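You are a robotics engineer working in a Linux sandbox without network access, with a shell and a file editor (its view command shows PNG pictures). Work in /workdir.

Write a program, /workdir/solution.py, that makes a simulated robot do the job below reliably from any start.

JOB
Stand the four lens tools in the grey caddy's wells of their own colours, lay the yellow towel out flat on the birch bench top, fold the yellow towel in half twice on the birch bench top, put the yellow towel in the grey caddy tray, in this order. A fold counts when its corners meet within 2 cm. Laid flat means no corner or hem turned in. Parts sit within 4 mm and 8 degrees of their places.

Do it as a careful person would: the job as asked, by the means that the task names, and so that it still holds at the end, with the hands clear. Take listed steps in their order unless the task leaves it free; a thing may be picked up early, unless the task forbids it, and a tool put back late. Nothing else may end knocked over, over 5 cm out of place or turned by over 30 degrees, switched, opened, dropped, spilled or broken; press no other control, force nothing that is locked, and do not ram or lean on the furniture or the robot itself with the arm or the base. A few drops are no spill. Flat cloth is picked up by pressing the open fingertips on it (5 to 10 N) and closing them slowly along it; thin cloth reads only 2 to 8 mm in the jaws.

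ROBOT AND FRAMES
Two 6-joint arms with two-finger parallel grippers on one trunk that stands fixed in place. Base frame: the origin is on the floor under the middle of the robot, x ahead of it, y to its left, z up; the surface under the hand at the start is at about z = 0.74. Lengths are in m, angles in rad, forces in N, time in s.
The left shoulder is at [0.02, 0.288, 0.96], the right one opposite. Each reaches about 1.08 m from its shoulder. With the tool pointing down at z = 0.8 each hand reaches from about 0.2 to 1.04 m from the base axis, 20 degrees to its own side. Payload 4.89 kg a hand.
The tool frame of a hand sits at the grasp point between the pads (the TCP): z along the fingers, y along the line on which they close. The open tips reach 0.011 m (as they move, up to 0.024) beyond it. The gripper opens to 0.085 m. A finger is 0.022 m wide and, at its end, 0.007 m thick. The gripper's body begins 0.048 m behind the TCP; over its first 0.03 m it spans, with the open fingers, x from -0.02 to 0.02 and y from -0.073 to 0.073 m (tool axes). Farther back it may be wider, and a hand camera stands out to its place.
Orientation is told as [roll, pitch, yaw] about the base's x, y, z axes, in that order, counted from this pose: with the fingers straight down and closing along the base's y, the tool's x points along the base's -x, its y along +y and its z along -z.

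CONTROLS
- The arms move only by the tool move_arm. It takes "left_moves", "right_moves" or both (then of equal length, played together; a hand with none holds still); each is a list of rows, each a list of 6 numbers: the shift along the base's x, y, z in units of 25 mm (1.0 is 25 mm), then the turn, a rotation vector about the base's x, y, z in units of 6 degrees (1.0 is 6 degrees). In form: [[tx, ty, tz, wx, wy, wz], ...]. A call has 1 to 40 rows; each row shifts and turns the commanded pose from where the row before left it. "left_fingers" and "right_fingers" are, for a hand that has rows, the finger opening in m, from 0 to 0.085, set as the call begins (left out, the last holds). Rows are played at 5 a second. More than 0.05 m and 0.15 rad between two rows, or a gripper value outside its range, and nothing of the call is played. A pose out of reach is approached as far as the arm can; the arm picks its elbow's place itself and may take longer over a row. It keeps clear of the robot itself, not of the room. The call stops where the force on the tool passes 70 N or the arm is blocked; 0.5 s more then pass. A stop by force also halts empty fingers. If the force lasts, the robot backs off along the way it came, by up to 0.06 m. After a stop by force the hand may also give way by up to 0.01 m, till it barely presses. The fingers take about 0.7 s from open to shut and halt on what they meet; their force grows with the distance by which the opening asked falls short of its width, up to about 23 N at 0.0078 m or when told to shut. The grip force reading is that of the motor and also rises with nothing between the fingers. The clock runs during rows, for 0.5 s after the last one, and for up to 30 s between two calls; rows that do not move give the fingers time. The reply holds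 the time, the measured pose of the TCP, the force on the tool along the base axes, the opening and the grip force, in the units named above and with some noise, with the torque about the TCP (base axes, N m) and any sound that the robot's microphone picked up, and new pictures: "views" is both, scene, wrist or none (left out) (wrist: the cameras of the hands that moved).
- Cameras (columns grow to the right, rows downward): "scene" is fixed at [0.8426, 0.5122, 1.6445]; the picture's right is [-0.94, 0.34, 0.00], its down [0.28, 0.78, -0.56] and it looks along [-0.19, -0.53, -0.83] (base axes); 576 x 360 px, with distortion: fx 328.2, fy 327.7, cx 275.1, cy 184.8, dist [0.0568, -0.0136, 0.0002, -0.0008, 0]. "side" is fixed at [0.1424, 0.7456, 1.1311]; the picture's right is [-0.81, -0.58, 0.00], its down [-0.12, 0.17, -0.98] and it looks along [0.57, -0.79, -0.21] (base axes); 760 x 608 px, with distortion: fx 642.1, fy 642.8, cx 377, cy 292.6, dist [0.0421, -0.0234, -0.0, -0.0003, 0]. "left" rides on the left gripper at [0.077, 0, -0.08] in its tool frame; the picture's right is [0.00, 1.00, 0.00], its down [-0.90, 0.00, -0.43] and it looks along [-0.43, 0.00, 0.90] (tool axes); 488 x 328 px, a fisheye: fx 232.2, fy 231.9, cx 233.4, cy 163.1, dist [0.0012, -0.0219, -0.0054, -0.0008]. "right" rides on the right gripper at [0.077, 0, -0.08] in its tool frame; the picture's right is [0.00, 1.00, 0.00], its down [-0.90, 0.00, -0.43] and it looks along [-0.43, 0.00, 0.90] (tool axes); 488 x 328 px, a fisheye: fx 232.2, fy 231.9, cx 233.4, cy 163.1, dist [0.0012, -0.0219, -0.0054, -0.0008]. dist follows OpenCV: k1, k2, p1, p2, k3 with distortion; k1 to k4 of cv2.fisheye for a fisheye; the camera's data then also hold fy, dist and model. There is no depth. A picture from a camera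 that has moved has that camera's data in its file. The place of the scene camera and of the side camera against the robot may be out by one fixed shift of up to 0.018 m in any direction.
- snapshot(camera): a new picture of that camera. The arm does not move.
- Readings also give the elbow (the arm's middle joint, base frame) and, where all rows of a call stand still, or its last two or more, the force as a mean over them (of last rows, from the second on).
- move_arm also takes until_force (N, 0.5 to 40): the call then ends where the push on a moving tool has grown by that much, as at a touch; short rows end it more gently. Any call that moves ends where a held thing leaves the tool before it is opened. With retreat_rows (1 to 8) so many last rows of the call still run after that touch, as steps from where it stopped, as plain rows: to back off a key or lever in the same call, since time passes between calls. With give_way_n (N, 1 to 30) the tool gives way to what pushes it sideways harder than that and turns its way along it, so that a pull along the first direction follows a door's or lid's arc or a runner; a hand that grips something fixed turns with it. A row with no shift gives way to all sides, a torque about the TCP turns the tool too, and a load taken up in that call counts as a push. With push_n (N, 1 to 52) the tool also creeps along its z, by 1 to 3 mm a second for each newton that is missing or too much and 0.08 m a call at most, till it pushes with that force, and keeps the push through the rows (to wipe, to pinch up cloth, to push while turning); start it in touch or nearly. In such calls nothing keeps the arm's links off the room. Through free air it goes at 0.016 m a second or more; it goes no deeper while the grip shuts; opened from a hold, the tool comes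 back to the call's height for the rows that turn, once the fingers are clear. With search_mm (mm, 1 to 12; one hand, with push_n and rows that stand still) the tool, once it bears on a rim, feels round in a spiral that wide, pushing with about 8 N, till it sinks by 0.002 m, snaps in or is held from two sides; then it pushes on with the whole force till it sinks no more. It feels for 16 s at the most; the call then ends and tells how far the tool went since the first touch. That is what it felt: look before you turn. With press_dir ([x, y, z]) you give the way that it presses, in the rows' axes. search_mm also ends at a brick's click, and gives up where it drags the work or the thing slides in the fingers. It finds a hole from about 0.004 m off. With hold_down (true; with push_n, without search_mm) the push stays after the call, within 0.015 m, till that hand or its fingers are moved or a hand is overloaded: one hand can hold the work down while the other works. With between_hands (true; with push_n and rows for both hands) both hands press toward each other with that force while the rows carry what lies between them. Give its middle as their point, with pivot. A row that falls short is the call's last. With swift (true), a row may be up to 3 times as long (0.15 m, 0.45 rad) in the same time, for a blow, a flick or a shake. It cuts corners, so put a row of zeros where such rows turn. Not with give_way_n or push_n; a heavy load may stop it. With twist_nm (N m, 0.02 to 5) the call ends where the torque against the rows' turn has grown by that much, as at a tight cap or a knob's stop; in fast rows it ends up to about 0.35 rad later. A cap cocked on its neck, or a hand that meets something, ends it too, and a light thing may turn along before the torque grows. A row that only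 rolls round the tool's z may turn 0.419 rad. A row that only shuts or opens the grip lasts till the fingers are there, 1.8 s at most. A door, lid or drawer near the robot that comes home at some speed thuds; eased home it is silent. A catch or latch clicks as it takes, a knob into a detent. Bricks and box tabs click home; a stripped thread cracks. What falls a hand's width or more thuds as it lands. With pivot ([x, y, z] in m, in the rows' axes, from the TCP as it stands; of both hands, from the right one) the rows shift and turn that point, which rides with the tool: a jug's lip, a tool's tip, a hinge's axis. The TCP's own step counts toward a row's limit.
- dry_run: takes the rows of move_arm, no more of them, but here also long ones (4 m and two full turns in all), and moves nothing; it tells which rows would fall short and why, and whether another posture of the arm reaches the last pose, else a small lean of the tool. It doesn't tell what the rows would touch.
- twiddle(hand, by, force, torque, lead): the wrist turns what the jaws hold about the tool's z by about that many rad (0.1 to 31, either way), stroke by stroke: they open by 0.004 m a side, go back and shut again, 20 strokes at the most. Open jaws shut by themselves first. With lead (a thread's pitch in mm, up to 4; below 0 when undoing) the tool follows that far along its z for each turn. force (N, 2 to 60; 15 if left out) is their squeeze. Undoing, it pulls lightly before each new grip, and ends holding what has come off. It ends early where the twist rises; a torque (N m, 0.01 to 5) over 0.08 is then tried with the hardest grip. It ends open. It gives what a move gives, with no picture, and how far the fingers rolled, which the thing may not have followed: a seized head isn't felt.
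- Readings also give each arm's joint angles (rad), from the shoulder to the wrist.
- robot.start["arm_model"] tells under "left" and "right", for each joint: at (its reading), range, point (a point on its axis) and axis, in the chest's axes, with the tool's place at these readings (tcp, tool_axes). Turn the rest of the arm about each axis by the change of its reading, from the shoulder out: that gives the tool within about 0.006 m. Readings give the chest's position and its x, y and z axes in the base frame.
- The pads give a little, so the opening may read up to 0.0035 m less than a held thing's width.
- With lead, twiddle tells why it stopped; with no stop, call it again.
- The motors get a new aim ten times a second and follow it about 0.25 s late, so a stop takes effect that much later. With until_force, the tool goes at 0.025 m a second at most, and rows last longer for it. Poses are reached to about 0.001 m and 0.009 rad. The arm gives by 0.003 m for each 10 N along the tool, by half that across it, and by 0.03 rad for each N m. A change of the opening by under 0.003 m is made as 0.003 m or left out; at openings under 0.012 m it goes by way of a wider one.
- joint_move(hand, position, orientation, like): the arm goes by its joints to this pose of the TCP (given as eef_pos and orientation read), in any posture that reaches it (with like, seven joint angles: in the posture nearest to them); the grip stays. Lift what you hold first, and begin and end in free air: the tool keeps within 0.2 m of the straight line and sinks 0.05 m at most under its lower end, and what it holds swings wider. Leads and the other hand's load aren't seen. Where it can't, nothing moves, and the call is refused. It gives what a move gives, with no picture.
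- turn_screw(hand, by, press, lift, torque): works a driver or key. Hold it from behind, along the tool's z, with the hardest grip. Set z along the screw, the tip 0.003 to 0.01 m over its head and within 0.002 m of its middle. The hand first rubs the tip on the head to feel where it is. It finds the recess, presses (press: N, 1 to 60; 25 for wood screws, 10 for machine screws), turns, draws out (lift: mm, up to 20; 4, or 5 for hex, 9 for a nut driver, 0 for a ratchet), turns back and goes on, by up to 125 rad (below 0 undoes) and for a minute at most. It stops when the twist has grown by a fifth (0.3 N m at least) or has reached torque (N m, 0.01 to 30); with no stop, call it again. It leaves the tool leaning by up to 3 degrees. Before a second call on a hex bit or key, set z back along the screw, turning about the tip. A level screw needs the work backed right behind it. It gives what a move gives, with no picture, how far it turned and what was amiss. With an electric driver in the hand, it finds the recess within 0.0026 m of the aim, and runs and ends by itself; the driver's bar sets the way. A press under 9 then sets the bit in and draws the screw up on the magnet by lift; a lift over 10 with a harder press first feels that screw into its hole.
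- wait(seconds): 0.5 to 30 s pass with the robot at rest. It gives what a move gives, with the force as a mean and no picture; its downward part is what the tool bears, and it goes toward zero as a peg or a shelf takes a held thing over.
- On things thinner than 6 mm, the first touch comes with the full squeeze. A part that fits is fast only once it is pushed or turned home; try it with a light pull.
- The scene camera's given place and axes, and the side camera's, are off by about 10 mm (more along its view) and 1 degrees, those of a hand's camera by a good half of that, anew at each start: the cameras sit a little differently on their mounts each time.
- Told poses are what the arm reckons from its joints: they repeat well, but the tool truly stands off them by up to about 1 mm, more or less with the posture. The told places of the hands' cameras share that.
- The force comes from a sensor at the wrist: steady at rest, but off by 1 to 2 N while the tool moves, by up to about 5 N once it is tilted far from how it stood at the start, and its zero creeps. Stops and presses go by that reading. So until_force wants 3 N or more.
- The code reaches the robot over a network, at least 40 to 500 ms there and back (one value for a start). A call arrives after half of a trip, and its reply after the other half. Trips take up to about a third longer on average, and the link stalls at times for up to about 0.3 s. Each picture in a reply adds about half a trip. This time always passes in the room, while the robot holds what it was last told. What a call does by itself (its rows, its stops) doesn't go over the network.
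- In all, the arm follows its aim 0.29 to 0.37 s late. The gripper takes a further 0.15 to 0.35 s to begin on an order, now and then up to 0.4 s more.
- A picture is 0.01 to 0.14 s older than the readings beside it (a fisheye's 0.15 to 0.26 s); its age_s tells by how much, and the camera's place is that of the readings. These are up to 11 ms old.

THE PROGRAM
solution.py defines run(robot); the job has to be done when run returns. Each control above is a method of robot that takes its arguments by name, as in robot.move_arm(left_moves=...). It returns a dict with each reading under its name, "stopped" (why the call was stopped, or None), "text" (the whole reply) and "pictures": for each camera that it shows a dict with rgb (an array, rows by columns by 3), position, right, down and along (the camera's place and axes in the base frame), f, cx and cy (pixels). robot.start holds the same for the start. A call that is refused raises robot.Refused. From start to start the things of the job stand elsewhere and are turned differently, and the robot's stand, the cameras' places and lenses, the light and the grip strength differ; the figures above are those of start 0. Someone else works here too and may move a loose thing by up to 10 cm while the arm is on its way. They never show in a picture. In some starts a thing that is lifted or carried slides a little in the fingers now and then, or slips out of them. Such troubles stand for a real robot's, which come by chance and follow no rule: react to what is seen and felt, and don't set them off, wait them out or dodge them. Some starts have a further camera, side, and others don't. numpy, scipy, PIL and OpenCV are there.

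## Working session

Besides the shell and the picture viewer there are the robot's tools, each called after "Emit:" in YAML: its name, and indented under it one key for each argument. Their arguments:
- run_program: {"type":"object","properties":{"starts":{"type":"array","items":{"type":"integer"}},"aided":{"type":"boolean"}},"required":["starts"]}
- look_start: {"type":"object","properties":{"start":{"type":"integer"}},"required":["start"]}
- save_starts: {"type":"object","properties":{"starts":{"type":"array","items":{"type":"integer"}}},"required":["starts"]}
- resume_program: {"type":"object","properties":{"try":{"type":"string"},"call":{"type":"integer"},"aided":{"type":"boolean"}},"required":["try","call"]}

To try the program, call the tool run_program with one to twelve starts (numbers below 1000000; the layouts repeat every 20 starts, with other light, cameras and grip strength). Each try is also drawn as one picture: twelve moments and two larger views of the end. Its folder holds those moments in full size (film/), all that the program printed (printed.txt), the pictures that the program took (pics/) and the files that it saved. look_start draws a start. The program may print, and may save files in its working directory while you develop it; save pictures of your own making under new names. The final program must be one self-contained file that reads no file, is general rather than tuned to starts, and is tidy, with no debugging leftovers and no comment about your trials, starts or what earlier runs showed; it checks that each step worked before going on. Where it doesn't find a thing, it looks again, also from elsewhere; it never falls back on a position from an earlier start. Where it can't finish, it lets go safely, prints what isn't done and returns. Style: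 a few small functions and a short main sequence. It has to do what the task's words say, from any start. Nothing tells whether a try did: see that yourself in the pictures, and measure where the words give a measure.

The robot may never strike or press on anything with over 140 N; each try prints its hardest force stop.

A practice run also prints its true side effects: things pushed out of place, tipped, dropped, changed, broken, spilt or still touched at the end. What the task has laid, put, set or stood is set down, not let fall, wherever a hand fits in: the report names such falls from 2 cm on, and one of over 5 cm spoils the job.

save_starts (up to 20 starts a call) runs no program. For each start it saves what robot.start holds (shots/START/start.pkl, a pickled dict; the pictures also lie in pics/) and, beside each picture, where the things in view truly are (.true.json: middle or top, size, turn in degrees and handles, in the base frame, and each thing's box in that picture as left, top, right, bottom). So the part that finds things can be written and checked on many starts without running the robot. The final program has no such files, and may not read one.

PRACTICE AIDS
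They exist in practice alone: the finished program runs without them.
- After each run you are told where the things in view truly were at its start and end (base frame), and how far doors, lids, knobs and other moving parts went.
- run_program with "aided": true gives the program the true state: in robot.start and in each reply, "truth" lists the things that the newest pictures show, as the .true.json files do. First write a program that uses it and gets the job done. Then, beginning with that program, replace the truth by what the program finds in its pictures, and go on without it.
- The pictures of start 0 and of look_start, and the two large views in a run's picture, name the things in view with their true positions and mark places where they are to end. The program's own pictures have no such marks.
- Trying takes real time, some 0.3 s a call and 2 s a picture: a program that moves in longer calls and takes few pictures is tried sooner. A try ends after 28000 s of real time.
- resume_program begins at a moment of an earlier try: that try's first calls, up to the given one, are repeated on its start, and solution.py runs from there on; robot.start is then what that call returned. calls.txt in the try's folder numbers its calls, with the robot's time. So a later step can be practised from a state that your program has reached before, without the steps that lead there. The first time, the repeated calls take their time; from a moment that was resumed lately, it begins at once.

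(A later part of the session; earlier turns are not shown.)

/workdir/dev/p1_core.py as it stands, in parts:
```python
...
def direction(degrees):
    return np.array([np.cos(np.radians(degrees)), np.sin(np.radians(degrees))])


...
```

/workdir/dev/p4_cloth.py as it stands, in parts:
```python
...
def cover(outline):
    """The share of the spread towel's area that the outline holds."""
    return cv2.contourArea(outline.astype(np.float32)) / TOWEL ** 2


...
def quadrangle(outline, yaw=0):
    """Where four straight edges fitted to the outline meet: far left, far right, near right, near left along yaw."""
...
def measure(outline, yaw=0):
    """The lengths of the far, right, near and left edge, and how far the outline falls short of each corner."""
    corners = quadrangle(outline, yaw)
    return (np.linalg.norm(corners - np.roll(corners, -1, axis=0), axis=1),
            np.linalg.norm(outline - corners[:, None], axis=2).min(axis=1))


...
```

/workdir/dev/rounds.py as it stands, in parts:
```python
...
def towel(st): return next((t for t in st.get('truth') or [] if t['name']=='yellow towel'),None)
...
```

View /tmp/a.png

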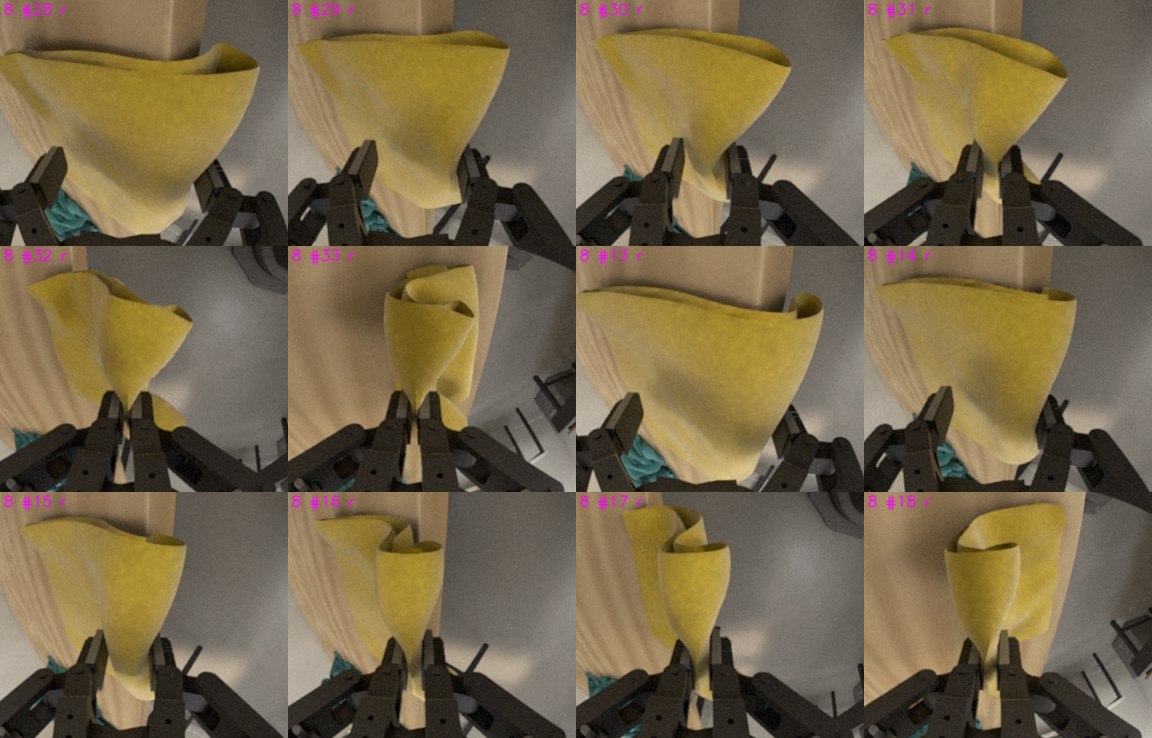

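```bash
cd /workdir/runs; for s in 70 71 72 73 74 75 76 78 81 85 87 89; do echo -n "$s: "; grep -B3 -m1 ROUND 042_start$s/dbg.txt | grep -o 't=[0-9.]* r=[0-9]*' | tail -1 | tr '\n' ' '; grep -o 't=[0-9.]* r=[0-9]*' 042_start$s/dbg.txt | tail -1; done; cd ../dev; cat rounds.py; cat st.py; python3 st.py 042 | cut -c1-200 | head -60
```

```text
70: t=157.8 r=226 t=582.2 r=1861
71: t=145.0 r=220 t=488.3 r=1521
72: t=139.4 r=231 t=425.5 r=1371
73: t=149.3 r=213 t=640.8 r=1873
74: t=165.3 r=262 t=471.0 r=1462
75: t=153.5 r=230 t=591.6 r=1864
76: t=155.1 r=213 t=602.6 r=1993
78: t=141.2 r=215 t=569.4 r=1787
81: t=133.9 r=197 t=551.0 r=1712
85: t=147.2 r=225 t=578.6 r=1723
87: t=146.4 r=227 t=591.8 r=1744
89: t=139.2 r=219 t=497.5 r=1709
import sys,pickle,glob; sys.path.insert(0,'..')
from mont import *
dbg=print; keep=lambda *a,**k:None
exec(''.join(open(f).read() for f in 'p1_core.py p2_rig.py p3_tools.py p4_cloth.py'.split()))
def topdown(v,c,half=0.26,res=0.002,z=0.003):
    a=np.arange(half,-half,-res); X,Y=np.meshgrid(c[0]+a,c[1]+a,indexing='ij')
    im=sample(np.ascontiguousarray(v.picture['rgb'][...,::-1]),v.project(np.dstack([X,Y,np.full(X.shape,TABLE+z)]))).copy()
    f=lambda p:(int(round((c[1]+half-p[1])/res)),int(round((c[0]+half-p[0])/res)))
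    return im,f
def towel(st): return next((t for t in st.get('truth') or [] if t['name']=='yellow towel'),None)
def panels(run,half=0.23,res=0.002):
    L=pickle.load(open(run+'/log.pkl','rb')); out=[]; lab=[]; last=None
    m=[e for e in L if e['tag']=='mounts'][0]
    for e in L:
        if e['tag']=='pic' and 'left' in e['st']['pictures']: last=e
        if e['tag']=='plan':
            v=View(last['st']['pictures']['left'],m['mounts']['left']); o=e['outline']
            im,f=topdown(v,(o.max(0)+o.min(0))/2,half,res)
            t=towel(last['st'])
            if t:
                for k,p in enumerate(t['own_corners']): cv2.circle(im,f(p),3,(0,0,255),1)
            for h,p in e['plans'].items():
                d=(p['rotation']@[0,p['opening']/2,0])[:2]; cv2.line(im,f(p['xy']-d),f(p['xy']+d),(255,0,0) if h=='left' else (0,140,0),2)
            out.append(im); lab.append('%s #%d %.2f/%.2f'%(run.split('start')[-1],last['n'],cover(o),t['lies_open'] if t else 0))
    return out,lab
if __name__=='__main__':
    runs=sorted(glob.glob('../runs/%s_start*'%sys.argv[1]),key=lambda r:int(r.split('start')[-1].split('_')[0]))
    if len(sys.argv)>2: runs=[r for r in runs if r.split('start')[-1] in sys.argv[2].split(',')]
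    P=[panels(r) for r in runs]; P=[p for p in P if p[0]]; n=min(10,max(len(p[0]) for p in P)); ims=[];labs=[]
    for o,l in P:
        pad=(-len(o))%n; ims+=o+[np.zeros((9,9,3),np.uint8)]*pad; labs+=l+['']*pad
    mont(ims,'/tmp/a.png',n,float(sys.argv[3]) if len(sys.argv)>3 else 0.85,labs)
import sys,glob,re,ast
keys=sys.argv[2].split(',') if len(sys.argv)>2 else []
for d in sorted(glob.glob('../runs/%s_start*'%sys.argv[1]),key=lambda r:int(r.split('start')[-1])):
    out=''; t=0
    for l in open(d+'/dbg.txt'):
        if l.startswith('#'): t=l.split()[1][2:-2]
        mm=lambda s:' '.join('%d'%round(1000*x) for x in ast.literal_eval(s))
        P=ast.literal_eval(l[l.index('{'):]) if l.startswith(('FOLD','TRAY')) and '{' in l else {}
        if l.startswith('pick'): out+=' '+l.split()[1][0]
        elif l.startswith('   touch'): out+='.'
        elif l.startswith('   feet'): out+=' feet(%s)'%mm(l[8:].replace('nan','9'))
        elif l.startswith('ROUND'): out+=' %s%s'%(l.split()[2],'*' if 'True' in l else '')
        elif l.startswith('   way'): out+=' D'
        elif l.startswith('PINCH') and 'w0.000' in l: out+=' miss'
        elif l.startswith(('FOLD','TRAY')):
            a=re.findall(r'\[[^\[\]]*\]',l.split('{')[0]); tr=re.search(r"\('TRUE'.*?\)",l)
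            out+='\n     %s t=%s sides %s gaps %s %s %s %s\n    '%(l.split()[0],t,mm(a[0]),mm(a[1]),tr[0][9:-1] if tr else None,mm(a[-1]),{k:P[k] for k in keys if k[-1]==l[4:5].replace(' ','3')})
        elif l.startswith('REPORT tray'): out+=' '+l.strip()[7:]
        elif l.startswith('lying'): out+=' LYING' if 'None' not in l else ' notlying'
        elif l.startswith(('GIVE','Trace')): out+=' '+l.strip()
    print(d.split('start')[-1]+':',re.sub(r'\n\s*\n','\n',out).rstrip())
70:  o... g. b. r. feet(2 3 3 1) 0.27 D 0.38 D 0.46 D 0.47 D 0.51 D 0.67 D 0.60 D 0.66 D 0.69 D 0.75 0.87 GIVEUP time
71:  o. g. b. r. feet(0 3 2 0) 0.24 D 0.33 D 0.58 D 0.81 D 0.83 1.01*
     FOLD1 t=389 sides 159 306 158 312 gaps 5 0 10 6 [12, 15], 0.757 0 {}
     FOLD2 t=425 sides 159 157 160 155 gaps 3 3 3 3 [2, 4, 5, 5, 6, 7], 0.755 0 {}
     feet(1 3 2 1) tray True [-0.0034, 0.0108] 0.0066
     FOLD2 t=483 sides 158 159 150 158 gaps 6 3 1 5 [4, 4, 8, 8, 12, 15], 0.765 0 {}
     feet(1 4 3 1)
72:  o. g. b. r. feet(3 2 2 2) 0.24 D 0.33 D 0.69 D 0.86 1.02*
     FOLD1 t=336 sides 160 293 160 305 gaps 2 1 6 8 [10, 20], 0.751 0 {}
     FOLD2 t=368 sides 158 158 160 161 gaps 8 12 2 2 [3, 9, 18, 19, 19, 20], 0.775 0 {}
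     feet(3 2 2 2) tray True [0.0017, 0.0087] 0.0081
     FOLD2 t=421 sides 155 157 154 162 gaps 7 1 0 7 [5, 6, 8, 8, 10, 11], 0.765 0 {}
     feet(3 2 3 1)
73:  o. g. b. r. feet(2 3 2 1) 0.26 D 0.65 0.78 D 0.84 1.01 D 0.86 1.01*
     FOLD1 t=418 sides 158 284 160 296 gaps 8 2 1 8 [6, 24], 0.761 0 {}
     0.47 D 0.41 D 0.86 miss D 0.83 1.01*
     FOLD1 t=640 sides 157 286 159 292 gaps 3 1 2 7 [4, 21], 0.761 0 {}
     GIVEUP time
74:  o. g....... b. r. feet(1 3 3 1) 0.31 D 0.66 0.73 D 0.87 1.02*
     FOLD1 t=368 sides 160 296 161 310 gaps 5 3 3 10 [6, 21], 0.751 0 {}
     FOLD2 t=404 sides 161 159 163 161 gaps 8 1 3 4 [5, 14, 21, 21, 23, 24], 0.762 0 {}
     feet(1 3 2 1) tray True [0.0044, 0.0155] 0.014
     FOLD2 t=466 sides 156 160 161 156 gaps 9 6 4 5 [4, 6, 7, 12, 12, 16], 0.773 0 {}
     feet(1 3 2 1)
75:  o. g... b. r. feet(1 3 2 0) 0.28 D 0.64 D 0.83 D 0.81 1.01*
     FOLD1 t=357 sides 158 287 158 290 gaps 1 2 2 6 [9, 15], 0.755 0 {}
     0.47 D 0.40 D 0.45 D 0.53 D 0.74 miss D 0.69 GIVEUP time
76:  o... g. b. r. feet(1 4 3 1) 0.32 D 0.38 D 0.26 D 0.27 D 0.43 0.25 D 0.30 D 0.33 D 0.35 D 0.25 D 0.31 GIVEUP time
78:  o... g... b. r. feet(1 3 2 1) 0.31 miss D 0.40 D 0.47 D 0.78 0.97 1.00*
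     FOLD1 t=362 sides 158 299 158 295 gaps 3 2 2 7 [5, 5], 0.752 0 {}
     FOLD2 t=395 sides 158 139 163 149 gaps 4 1 3 4 [8, 25, 32, 50, 74, 81], 0.776 0 {}
     feet(1 2 3 1) 0.23 0.18 0.15 0.25 D 0.55 GIVEUP time
81:  o. g. b. r. feet(1 3 3 1) 0.26 D 0.60 D 0.85 1.00 miss D 0.84 D 0.81 1.01 D 0.87 1.02*
     FOLD1 t=464 sides 158 292 159 309 gaps 6 1 4 7 [7, 23], 0.758 0 {}
     FOLD2 t=495 sides 159 157 160 158 gaps 2 2 3 2 [4, 8, 8, 16, 19, 20], 0.76 0 {}
     feet(2 3 3 1) tray True [-0.0019, 0.0088] 0.0072
     FOLD2 t=546 sides 159 159 152 158 gaps 2 2 1 4 [2, 9, 11, 13, 14, 20], 0.764 0 {}
     feet(2 2 3 1)
85:  o. g. b. r... feet(-2 3 3 0) 0.27 D 0.28 D 0.46 D 0.75 0.99 D 0.85 1.01 1.02 miss D 0.84 1.01 D 0.90 1.01 1.02 GIVEUP time
87:  o. g. b. r. feet(3 3 1 1) 0.28 D 0.49 D 0.51 D 0.76 0.92 0.92 D 0.78 0.92 0.91 D 0.80 0.92 0.92 D 0.77 GIVEUP time
89:  o... g. b. r. feet(1 3 3 1) 0.28 0.17 0.23 0.23 D 0.40 D 0.61 D 0.86 1.01*
     FOLD1 t=411 sides 156 296 160 310 gaps 2 1 6 7 [4, 20], 0.755 0 {}
     FOLD2 t=441 sides 158 159 160 159 gaps 7 7 2 2 [2, 13, 14, 15, 15, 15], 0.764 0 {}
     feet(1 2 3 1) tray True [-0.0011, 0.0137] 0.0112
     FOLD2 t=493 sides 162 156 157 158 gaps 5 6 2 4 [5, 7, 10, 19, 25, 28], 0.765 0 {}
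     feet(1 2 2 1)
```

```bash
cd /workdir/dev; python3 rounds.py 042 85,81,73,87 0.85
```

```text
(no output)
```

View /tmp/a.png

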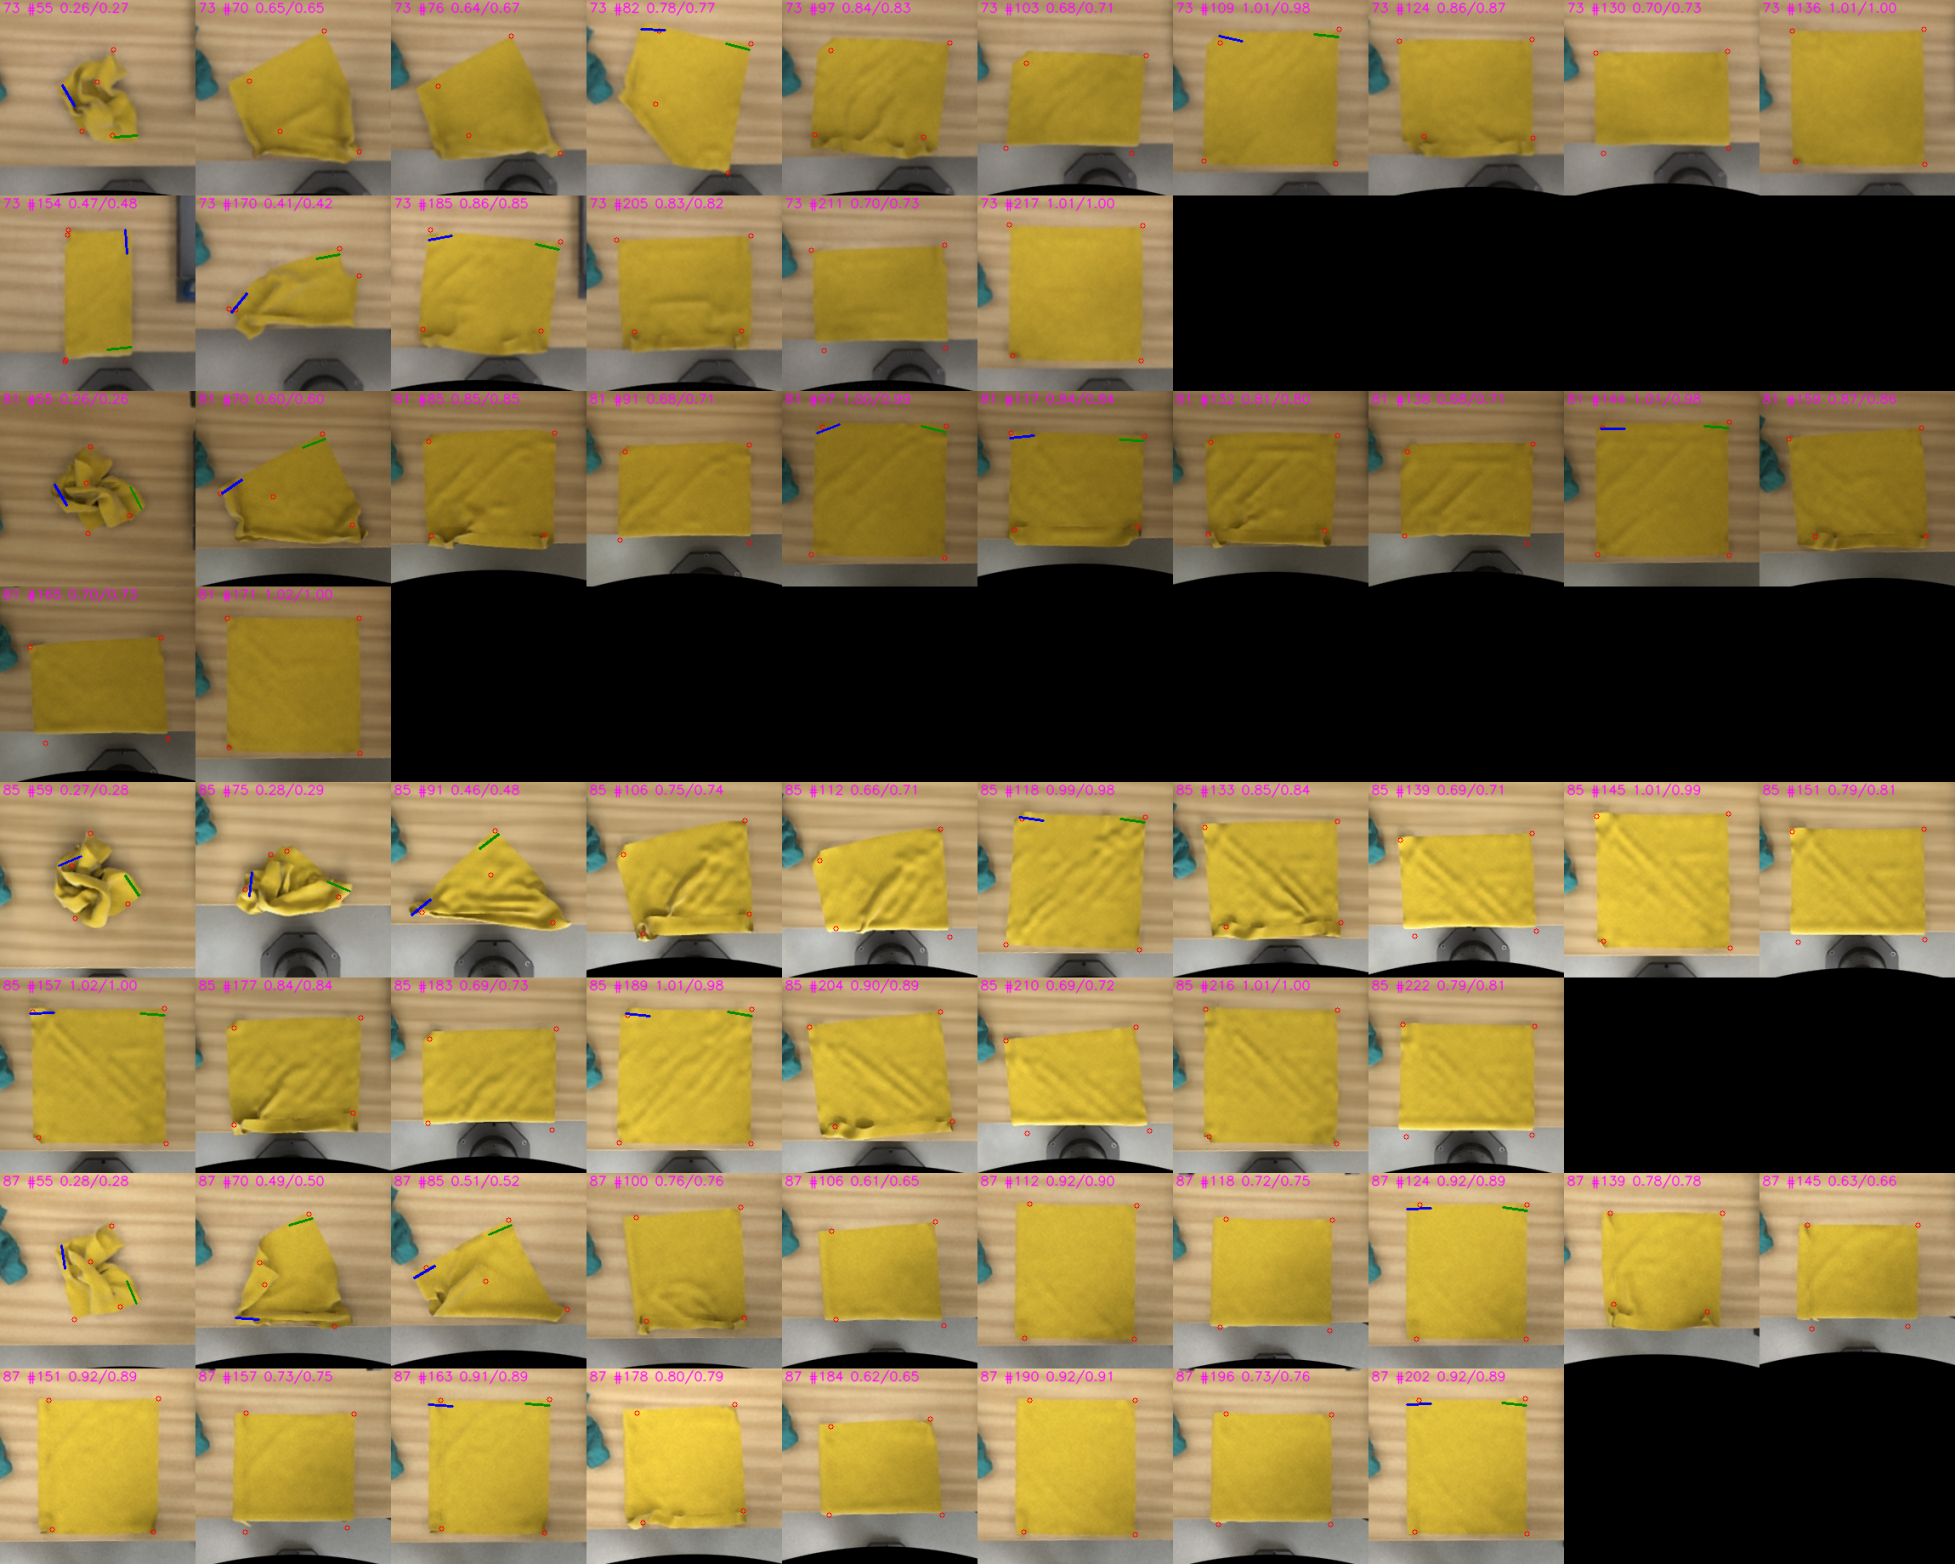

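```bash
cd /workdir/dev; cat > curl.py <<'E'
import sys,pickle,glob,numpy as np
exec(open('rounds.py').read().split("def panels")[0])
for r in sys.argv[1].split(','):
  for run in sorted(glob.glob('../runs/%s_start*'%r)):
    try: L=pickle.load(open(run+'/log.pkl','rb'))
    except Exception: continue
    last=None; out=[]
    for e in L:
        if e['tag']=='pic' and towel(e['st']): last=e
        if e['tag']=='round' and cover(e['outline'])>0.95 and last:
            t=towel(last['st']); c=np.array(t['own_corners']); q=quadrangle(e['outline'])
            s=''
            for name,k in zip(('FL','FR','NR','NL'),q):
                i=np.linalg.norm(c[:,:2]-k,axis=1).argmin(); s+=' %s%d:%2d/%2d'%(name,i,1000*np.linalg.norm(c[i,:2]-k),round(1000*(c[i,2]-0.74)))
            print(run.split('/')[-1],'#%d'%last['n'],s,t['lies_open'],e['params'].get('along'),e['params'].get('inset'))
E
python3 curl.py 042,030,029,028,027,026 2>&1 | head -80
```

```text
042_start71 #128  FL0: 0/ 1 FR3: 3/ 1 NR2: 5/ 9 NL1: 5/15 0.97 0.025 0.012
042_start72 #114  FL1: 3/ 2 FR2: 2/ 1 NR3: 2/ 1 NL0: 3/ 9 0.99 0.025 0.012
042_start73 #109  FL3:42/ 1 FR2: 3/ 2 NR1: 2/ 8 NL0:11/ 1 0.98 0.025 0.012
042_start73 #136  FL0: 5/10 FR1: 4/ 1 NR2: 3/ 3 NL3:11/18 1.0 0.025 0.012
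042_start73 #217  FL0: 2/ 4 FR1: 4/ 1 NR2: 3/ 2 NL3:13/20 1.0 0.025 0.012
042_start74 #121  FL3: 4/ 1 FR2: 2/ 1 NR1: 1/ 1 NL0: 3/ 4 0.99 0.025 0.012
042_start75 #116  FL0: 7/ 4 FR1: 3/ 1 NR2: 7/10 NL3: 6/12 0.98 0.025 0.012
042_start78 #126  FL0: 2/ 1 FR3: 2/ 1 NR2: 6/ 1 NL1: 2/ 5 0.97 0.025 0.012
042_start78 #138  FL0: 3/ 1 FR3: 3/ 1 NR2: 1/ 1 NL1: 1/ 4 1.0 0.025 0.012
042_start81 #97  FL3:21/ 1 FR2: 7/ 1 NR1: 0/ 1 NL0: 3/ 1 0.99 0.025 0.012
042_start81 #144  FL3:21/ 1 FR2: 2/ 1 NR1: 1/ 5 NL0: 7/ 1 0.98 0.025 0.012
042_start81 #171  FL0: 2/10 FR1: 1/ 1 NR2: 2/ 5 NL3:11/13 1.0 0.025 0.012
042_start85 #118  FL3:21/ 1 FR2: 1/ 1 NR1: 0/ 5 NL0: 1/ 1 0.98 0.025 0.012
042_start85 #145  FL0: 7/18 FR1: 1/ 1 NR2: 1/ 2 NL3:18/14 0.99 0.025 0.012
042_start85 #157  FL0: 7/18 FR1: 0/ 1 NR2: 0/ 2 NL3:17/14 1.0 0.025 0.012
042_start85 #189  FL3:24/ 1 FR2: 1/ 1 NR1: 1/ 8 NL0: 6/ 1 0.98 0.025 0.012
042_start85 #216  FL0: 4/ 8 FR1: 1/ 1 NR2: 2/ 7 NL3:18/13 1.0 0.025 0.012
042_start85 #228  FL0: 4/ 7 FR1: 0/ 1 NR2: 2/ 7 NL3:18/13 1.0 0.025 0.012
042_start89 #158  FL1: 5/ 1 FR0: 2/ 1 NR3: 5/12 NL2: 3/11 1.0 0.025 0.012
030_start58 #163  FL2: 2/ 7 FR1: 1/ 1 NR0: 1/ 5 NL3: 8/ 1 1.0 0.025 0.012
030_start60 #140  FL0: 4/ 1 FR1: 4/ 1 NR2: 0/ 3 NL3:32/34 0.97 0.025 0.012
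030_start61 #121  FL0: 1/10 FR1: 2/ 1 NR2: 7/10 NL3: 3/13 0.99 0.025 0.012
030_start63 #142  FL3: 2/10 FR2: 2/ 1 NR1: 0/ 1 NL0: 1/ 1 1.0 0.025 0.012
030_start66 #116  FL0: 3/ 1 FR3: 2/10 NR2: 2/ 3 NL1: 6/11 0.99 0.025 0.012
```

```bash
cd /workdir/dev; cat > pin.py <<'E'
import sys,pickle,glob,numpy as np
exec(open('rounds.py').read().split("def panels")[0])
for r in sys.argv[1].split(','):
  for run in sorted(glob.glob('../runs/%s_start*'%r)):
    try: L=pickle.load(open(run+'/log.pkl','rb'))
    except Exception: continue
    last=None; s=''
    for e in L:
        if e['tag']=='pic' and towel(e['st']): last=e
        if not last: continue
        c=np.array(towel(last['st'])['own_corners'])
        if e['tag']=='pinch':
            s+=' ('
            for h,p in e['plans'].items():
                d=np.linalg.norm(c[:,:2]-p['xy'],axis=1); i=d.argmin()
                o=(c[i,:2]-p['xy']); 
                s+=' %s%s'%(h[0].upper(),'%d:%d,%d,z%d'%(i,1000*o@direction(p['outward']),1000*abs(o@direction(p['outward']+90)),1000*(c[i,2]-0.74)) if d[i]<0.07 else '-')
            s+=')'
        if e['tag']=='round':
            s+=' %.2f'%cover(e['outline'])
            if cover(e['outline'])>0.95:
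                q=quadrangle(e['outline']); s+='\n       '
                for name,k in zip(('FL','FR','NR','NL'),q):
                    i=np.linalg.norm(c[:,:2]-k,axis=1).argmin(); s+=' %s%d:%2d/%2d'%(name,i,1000*np.linalg.norm(c[i,:2]-k),round(1000*(c[i,2]-0.74)))
                s+='\n    '
    print(run.split('start')[-1],s)
E
python3 pin.py 042 2>&1 | cut -c1-420
```

```text
70  0.27 ( L3:30,11,z1 R1:26,13,z6) 0.38 ( L3:-19,19,z7 R0:24,12,z9) 0.46 ( L3:7,36,z12 R0:29,11,z18) 0.47 ( L2:25,13,z1 R1:25,12,z7) 0.51 ( L3:28,15,z1 R0:28,4,z11) 0.67 ( L2:-35,11,z1 R1:27,11,z4) 0.60 ( L3:-42,9,z12 R0:26,12,z8) 0.66 ( L1:27,15,z1 R0:4,14,z10) 0.69 ( L2:26,15,z1 R3:-17,5,z4) 0.75 0.87
71  0.24 ( L0:-52,34,z1 R2:15,38,z1) 0.33 ( L1:26,12,z8 R2:21,37,z6) 0.58 ( L0:27,12,z1 R3:9,2,z24) 0.81 ( L1:28,12,z1 R2:28,13,z1) 0.83 1.01
        FL0: 0/ 1 FR3: 3/ 1 NR2: 5/ 9 NL1: 5/15
     ( L- R-)
72  0.24 ( L0:-34,33,z1 R2:30,32,z1) 0.33 ( L1:23,13,z6 R2:15,25,z3) 0.69 ( L0:26,14,z1 R3:25,12,z1) 0.86 1.02
        FL1: 3/ 2 FR2: 2/ 1 NR3: 2/ 1 NL0: 3/ 9
     ( L- R-)
73  0.26 ( L- R2:-28,3,z1) 0.65 0.78 ( L0:-16,4,z1 R1:28,13,z1) 0.84 1.01
        FL3:42/ 1 FR2: 3/ 2 NR1: 2/ 8 NL0:11/ 1
     ( L3:22,19,z1 R2:28,14,z2) 0.86 1.01
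        FL0: 5/10 FR1: 4/ 1 NR2: 3/ 3 NL3:11/18
     ( L- R-) 0.47 ( L- R-) 0.41 ( L3:15,5,z1 R1:27,12,z1) 0.86 ( L3:20,18,z1 R2:26,14,z3) ( L3:19,19,z3) 0.83 1.01
        FL0: 2/ 4 FR1: 4/ 1 NR2: 3/ 2 NL3:13/20
     ( L- R-)
74  0.31 ( L- R2:-14,2,z1) 0.66 0.73 ( L0:0,6,z1 R1:28,15,z1) 0.87 1.02
        FL3: 4/ 1 FR2: 2/ 1 NR1: 1/ 1 NL0: 3/ 4
     ( L- R-)
75  0.28 ( L- R2:24,49,z1) 0.64 ( L0:-19,7,z1 R1:26,14,z1) 0.83 ( L3:23,36,z2 R2:25,13,z2) 0.81 1.01
        FL0: 7/ 4 FR1: 3/ 1 NR2: 7/10 NL3: 6/12
     ( L- R-) 0.47 ( L- R-) 0.40 ( L0:30,9,z3 R2:25,1,z1) 0.45 ( L3:26,16,z2 R1:20,30,z12) 0.53 ( L0:27,13,z1 R1:12,14,z1) 0.74 ( L3:25,14,z1 R2:26,12,z2) ( R2:20,16,z1) 0.69
76  0.32 ( L1:24,17,z15 R2:4,47,z1) 0.38 ( L0:5,62,z3 R3:27,14,z1) 0.26 ( L- R2:3,51,z1) 0.27 ( L0:22,6,z30 R2:28,10,z1) 0.43 ( R1:27,12,z6) 0.25 ( L1:21,45,z23 R3:-33,8,z1) 0.30 ( L1:-6,23,z2 R3:-2,44,z1) 0.33 ( L1:13,44,z1 R3:-13,54,z1) 0.35 ( L0:-3,12,z6 R3:12,0,z1) 0.25 ( L1:-36,29,z1 R3:9,2,z15) 0.31
78  0.31 ( L3:30,12,z1 R1:22,17,z5) ( L3:31,14,z1) 0.40 ( L3:30,14,z6 R0:26,17,z13) 0.47 ( L1:22,14,z3 R2:18,15,z18) 0.78 0.97
        FL0: 2/ 1 FR3: 2/ 1 NR2: 6/ 1 NL1: 2/ 5
     1.00
        FL0: 3/ 1 FR3: 3/ 1 NR2: 1/ 1 NL1: 1/ 4
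     ( L- R-) 0.23 ( L-) 0.18 ( L0:9,21,z1) 0.15 ( R0:17,49,z48) 0.25 ( L1:29,12,z1 R2:9,7,z1) 0.55
81  0.26 ( L0:-6,58,z4 R2:27,24,z1) 0.60 ( L0:34,0,z1 R1:28,15,z2) 0.85 1.00
        FL3:21/ 1 FR2: 7/ 1 NR1: 0/ 1 NL0: 3/ 1
     ( L3:14,6,z1 R2:27,15,z1) ( L3:19,7,z1) 0.84 ( L0:26,10,z8 R1:28,12,z3) 0.81 1.01
        FL3:21/ 1 FR2: 2/ 1 NR1: 1/ 5 NL0: 7/ 1
     ( L3:24,1,z1 R2:26,14,z1) 0.87 1.02
        FL0: 2/10 FR1: 1/ 1 NR2: 2/ 5 NL3:11/13
     ( L- R-)
85  0.27 ( L0:0,1,z1 R2:27,20,z1) 0.28 ( L0:-12,13,z5 R2:12,22,z2) 0.46 ( L0:4,8,z26 R1:26,11,z6) 0.75 0.99
        FL3:21/ 1 FR2: 1/ 1 NR1: 0/ 5 NL0: 1/ 1
     ( L3:23,3,z1 R2:28,14,z1) 0.85 1.01
        FL0: 7/18 FR1: 1/ 1 NR2: 1/ 2 NL3:18/14
     1.02
        FL0: 7/18 FR1: 0/ 1 NR2: 0/ 2 NL3:17/14
     ( L0:24,2,z18 R1:26,15,z1) ( R1:23,16,z1) 0.84 1.01
        FL3:24/ 1 FR2: 1/ 1 NR1: 1/ 8 NL0: 6/ 1
     ( L3:24,3,z1 R2:25,17,z1) 0.90 1.01
        FL0: 4/ 8 FR1: 1/ 1 NR2: 2/ 7 NL3:18/13
     1.02
        FL0: 4/ 7 FR1: 0/ 1 NR2: 2/ 7 NL3:18/13
    
87  0.28 ( L0:-16,58,z1 R2:22,35,z1) 0.49 ( L- R1:23,11,z10) 0.51 ( L3:-5,8,z3 R2:27,13,z3) 0.76 0.92 0.92 ( L0:-2,10,z1 R1:26,13,z1) 0.78 0.92 0.91 ( L3:2,13,z2 R2:26,14,z1) 0.80 0.92 0.92 ( L0:0,9,z2 R1:25,13,z2) 0.77
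89  0.28 ( L1:36,0,z6) 0.17 ( L1:-1,25,z17) 0.23 ( L3:27,14,z1) 0.23 ( L3:-44,25,z1 R2:-7,19,z8) 0.40 ( L1:9,9,z1 R0:27,14,z1) 0.61 ( L2:29,22,z6 R3:23,8,z13) 0.86 1.01
        FL1: 5/ 1 FR0: 2/ 1 NR3: 5/12 NL2: 3/11
     ( L- R-)
```

```bash
cd /workdir/dev; python3 rounds.py 042 70,76,89,75 0.85
```

```text
(no output)
```

View /tmp/a.png

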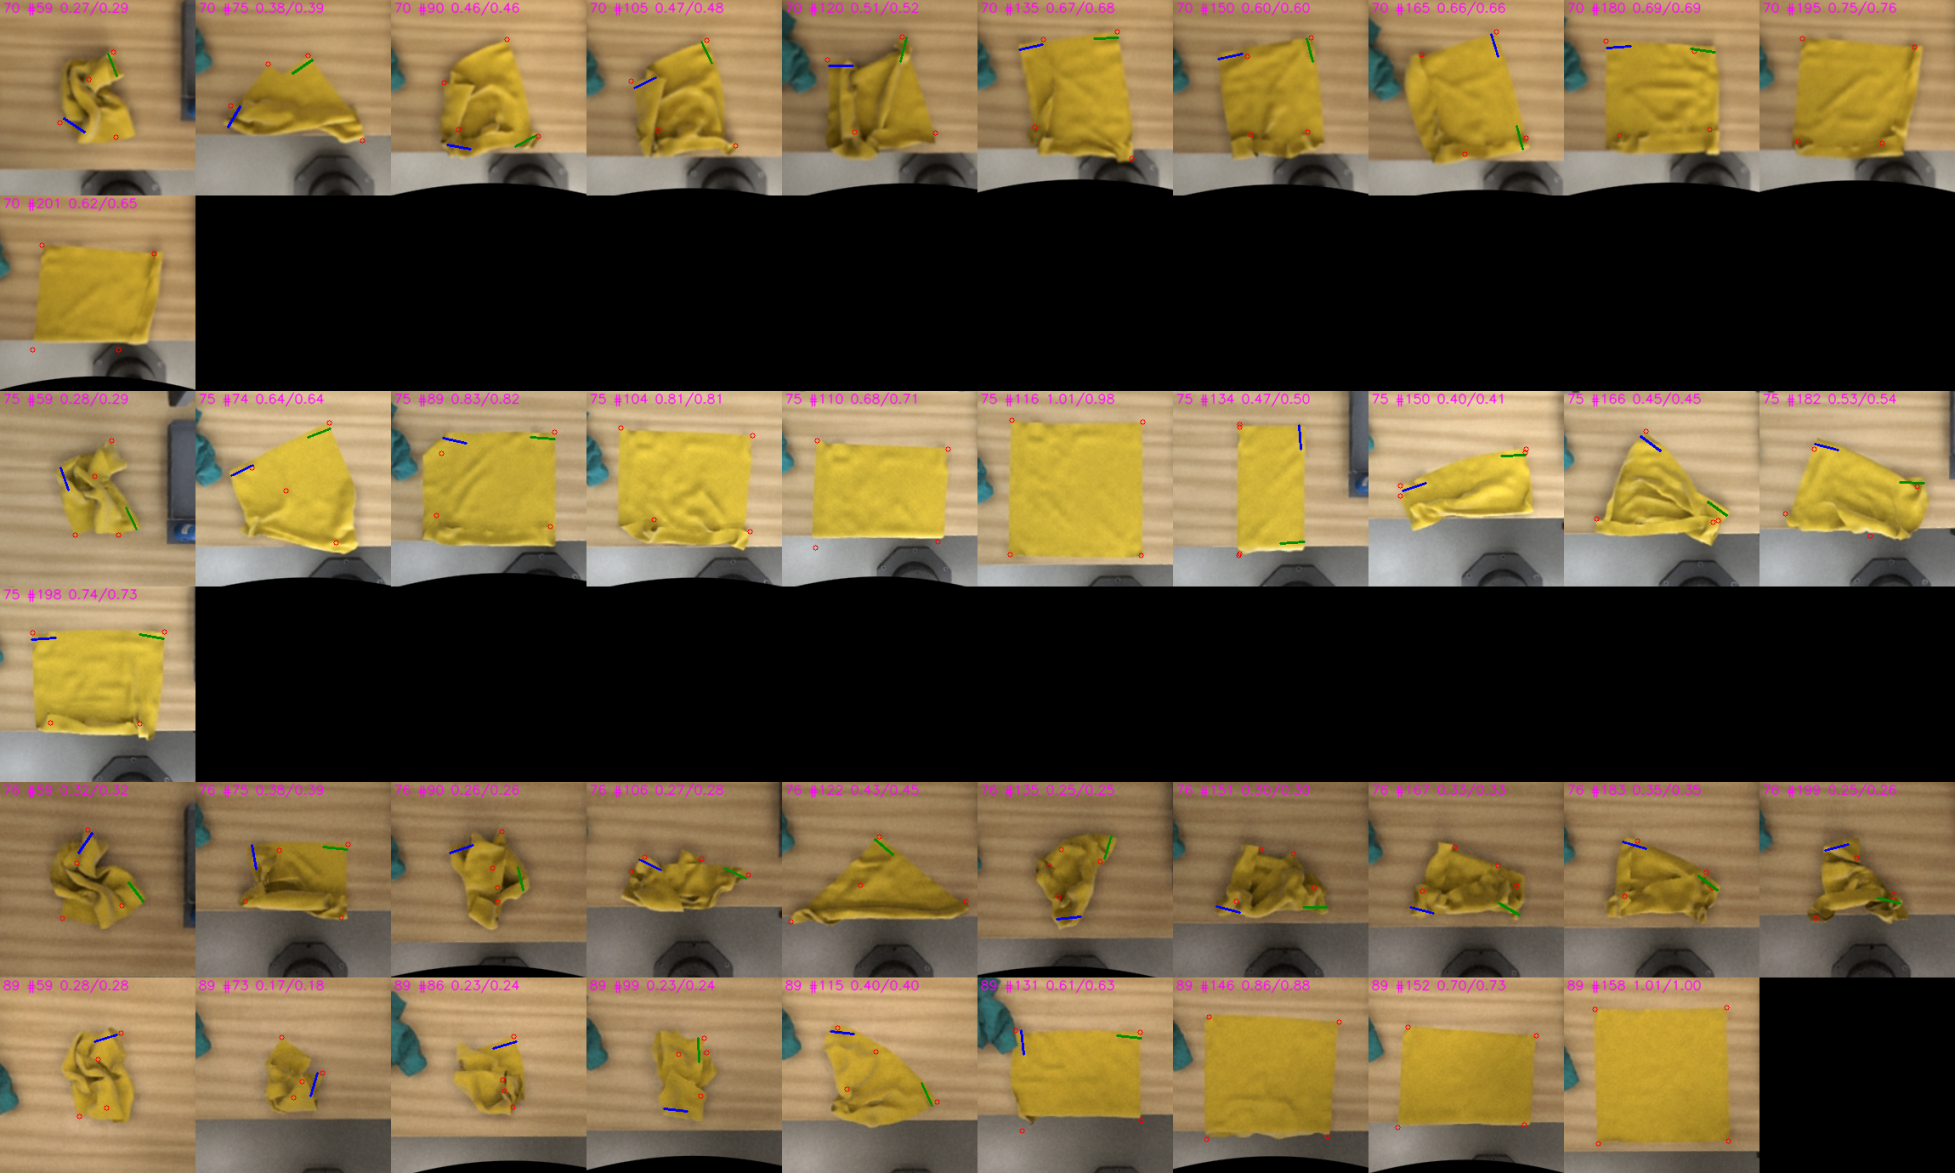

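```bash
cd /workdir/dev; cat > gaps.py <<'E'
import sys,pickle,glob,numpy as np
exec(open('rounds.py').read().split("def panels")[0])
for r in sys.argv[1].split(','):
  for run in sorted(glob.glob('../runs/%s_start*'%r)):
    try: L=pickle.load(open(run+'/log.pkl','rb'))
    except Exception: continue
    last=None
    for e in L:
        if e['tag']=='pic' and towel(e['st']): last=e
        if e['tag']=='fold' and e['outline'] is not None:
            t=towel(last['st']); c=np.array(t['own_corners']); q=quadrangle(e['outline'])
            s=''
            for i,p in enumerate(c):
                k=np.linalg.norm(q-p[:2],axis=1).argmin(); s+='  %d%s %3d,%3d,%3d'%(i,('FL','FR','NR','NL')[k],*np.round(1000*(p[:2]-q[k])),round(1000*(p[2]-0.74)))
            d3=sorted(round(1000*np.linalg.norm(a-b)) for a,b in itertools.combinations(c,2)); d2=sorted(round(1000*np.linalg.norm((a-b)[:2])) for a,b in itertools.combinations(c,2))
            k=1 if e['stage']==1 else 5
            print(run.split('start')[-1],'#%d F%d'%(last['n'],e['stage']),s,' gap3 %d gap2 %d'%(d3[k],d2[k]),'sides',np.round(1000*measure(e['outline'])[0]).astype(int))
E
python3 gaps.py 042,044,045,040,041
```

```text
71 #144 F1   0FL  -2, -6,  5  1FL -11, -3, 17  2NL  -4, -1, -1  3NL  -1, -4,-12  gap3 15 gap2 9 sides [159 306 158 312]
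71 #158 F2   0FL   1, -3,  2  1FL  -2,  1,  3  2FL  -2,  0,  5  3FL  -5, -3,  6  gap3 7 gap2 6 sides [159 157 160 155]
71 #181 F3   0FL  -2, -2,  7  1FL   1, -5,  6  2FL   2, -9,  7  3FL   1,-17,  5  gap3 15 gap2 15 sides [158 159 150 158]
72 #130 F1   0FL  -3, -3, 11  1FL  -4, -5,  1  2NL   6, -8,-29  3NL  -5, -4,-13  gap3 20 gap2 12 sides [160 293 160 305]
72 #144 F2   0FL -15, -1,  3  1FL -15, -3,  1  2FL  -3,-10, 15  3FL   1,-10,  7  gap3 20 gap2 18 sides [158 158 161 161]
72 #167 F3   0FL   1, -8,  6  1FL  -4,  0,  8  2FL  -7, -7,  5  3FL  -8, -1,  5  gap3 11 gap2 11 sides [155 157 154 162]
73 #152 F1   0FL   1, -9,  1  1NL  -9, -6,-21  2NL -13, -3,-18  3FL -12, -7, 21  gap3 24 gap2 13 sides [158 284 160 296]
73 #233 F1   0FL   4, -5,  4  1NL -14, -7,-20  2NL -14, -3,-18  3FL  -9, -7, 21  gap3 21 gap2 13 sides [157 286 159 292]
74 #137 F1   0FL  -1, -2,  3  1NL  -4, -2,-11  2NL   6, -7,-29  3FL  -6, -4,  1  gap3 21 gap2 11 sides [159 296 161 310]
74 #151 F2   0FL -18,  1,  3  1FL   1, -9,  4  2FL  -4, -6, 17  3FL -21, -2,  1  gap3 24 gap2 23 sides [161 159 163 161]
74 #174 F3   0FL   0,-11,  9  1FL  -5,-14,  7  2FL  -3,-17,  6  3FL  -7, -2,  7  gap3 16 gap2 16 sides [156 160 161 156]
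75 #132 F1   0FL   1, -4,  1  1NL -12, -7,-24  2NL -16, -5,-16  3FL  -5, -3, 15  gap3 15 gap2 6 sides [158 287 158 290]
78 #154 F1   0FL   1, -4,  3  1FL  -1, -2,  7  2NL -15, -3,-14  3NL -15, -6,-18  gap3 5 gap2 3 sides [158 299 158 295]
78 #168 F2   0FL  -4, -3,  4  1FL -11,  1,  3  2FL -36,  0,  6  3NL  64,-20,  8  gap3 81 gap2 81 sides [158 139 163 149]
81 #187 F1   0FL  -2, -3,  1  1NL  -4, -2,-17  2NL  -7, -1,-11  3FL -14,-12, 18  gap3 23 gap2 15 sides [158 292 159 309]
81 #201 F2   0FL  -2, -2,  1  1FL  -7, -3, 20  2FL  -3, -4, 20  3FL  -7, -9, 15  gap3 20 gap2 9 sides [159 157 160 157]
81 #224 F3   0FL  -2, -2, 18  1FL   3,-16,  5  2FL   1, -7,  5  3FL   1, -5,  6  gap3 20 gap2 15 sides [159 159 153 158]
89 #174 F1   0NL  -2, -7,-23  1FL  -6, -2, 10  2FL  -4, -1, 13  3NL  -6, -3, -4  gap3 20 gap2 6 sides [156 296 160 310]
89 #188 F2   0FL  -2,-10, 13  1FL -11,  0,  7  2FL -10,  1,  9  3FL   2, -5,  2  gap3 15 gap2 14 sides [158 159 160 159]
89 #211 F3   0FL   3,-24,  7  1FL  -3, -6,  9  2FL  -2,  0,  6  3FL  -6,  3,  6  gap3 28 gap2 28 sides [162 156 157 158]
8 #17 F2   0FL  -9,-13,  1  1FL -17, -2,  1  2FL   0, -8,  1  3FL -20, -8,  5  gap3 20 gap2 20 sides [161 155 160 166]
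8 #41 F3   0FL  -6, -1,  5  1FL   6,-20, 10  2FL   1, -5,  5  3FL   5,-33,  7  gap3 34 gap2 34 sides [141 164 126 151]
8 #26 F3   0FL  -1,  2,  7  1FL   3, -1,  7  2FL   2, -3,  5  3FL   1,-16,  5  gap3 18 gap2 18 sides [162 156 157 158]
8 #16 F2   0FL   0,-11,  1  1FL  -5, -3,  1  2FL   1, -3,  2  3FL -12, -7,  5  gap3 14 gap2 14 sides [162 161 160 158]
8 #25 F3   0FL  -2,  2,  8  1FL   2,  1,  7  2FL   2, -1,  6  3FL   3,-13,  6  gap3 16 gap2 16 sides [162 156 158 158]
```

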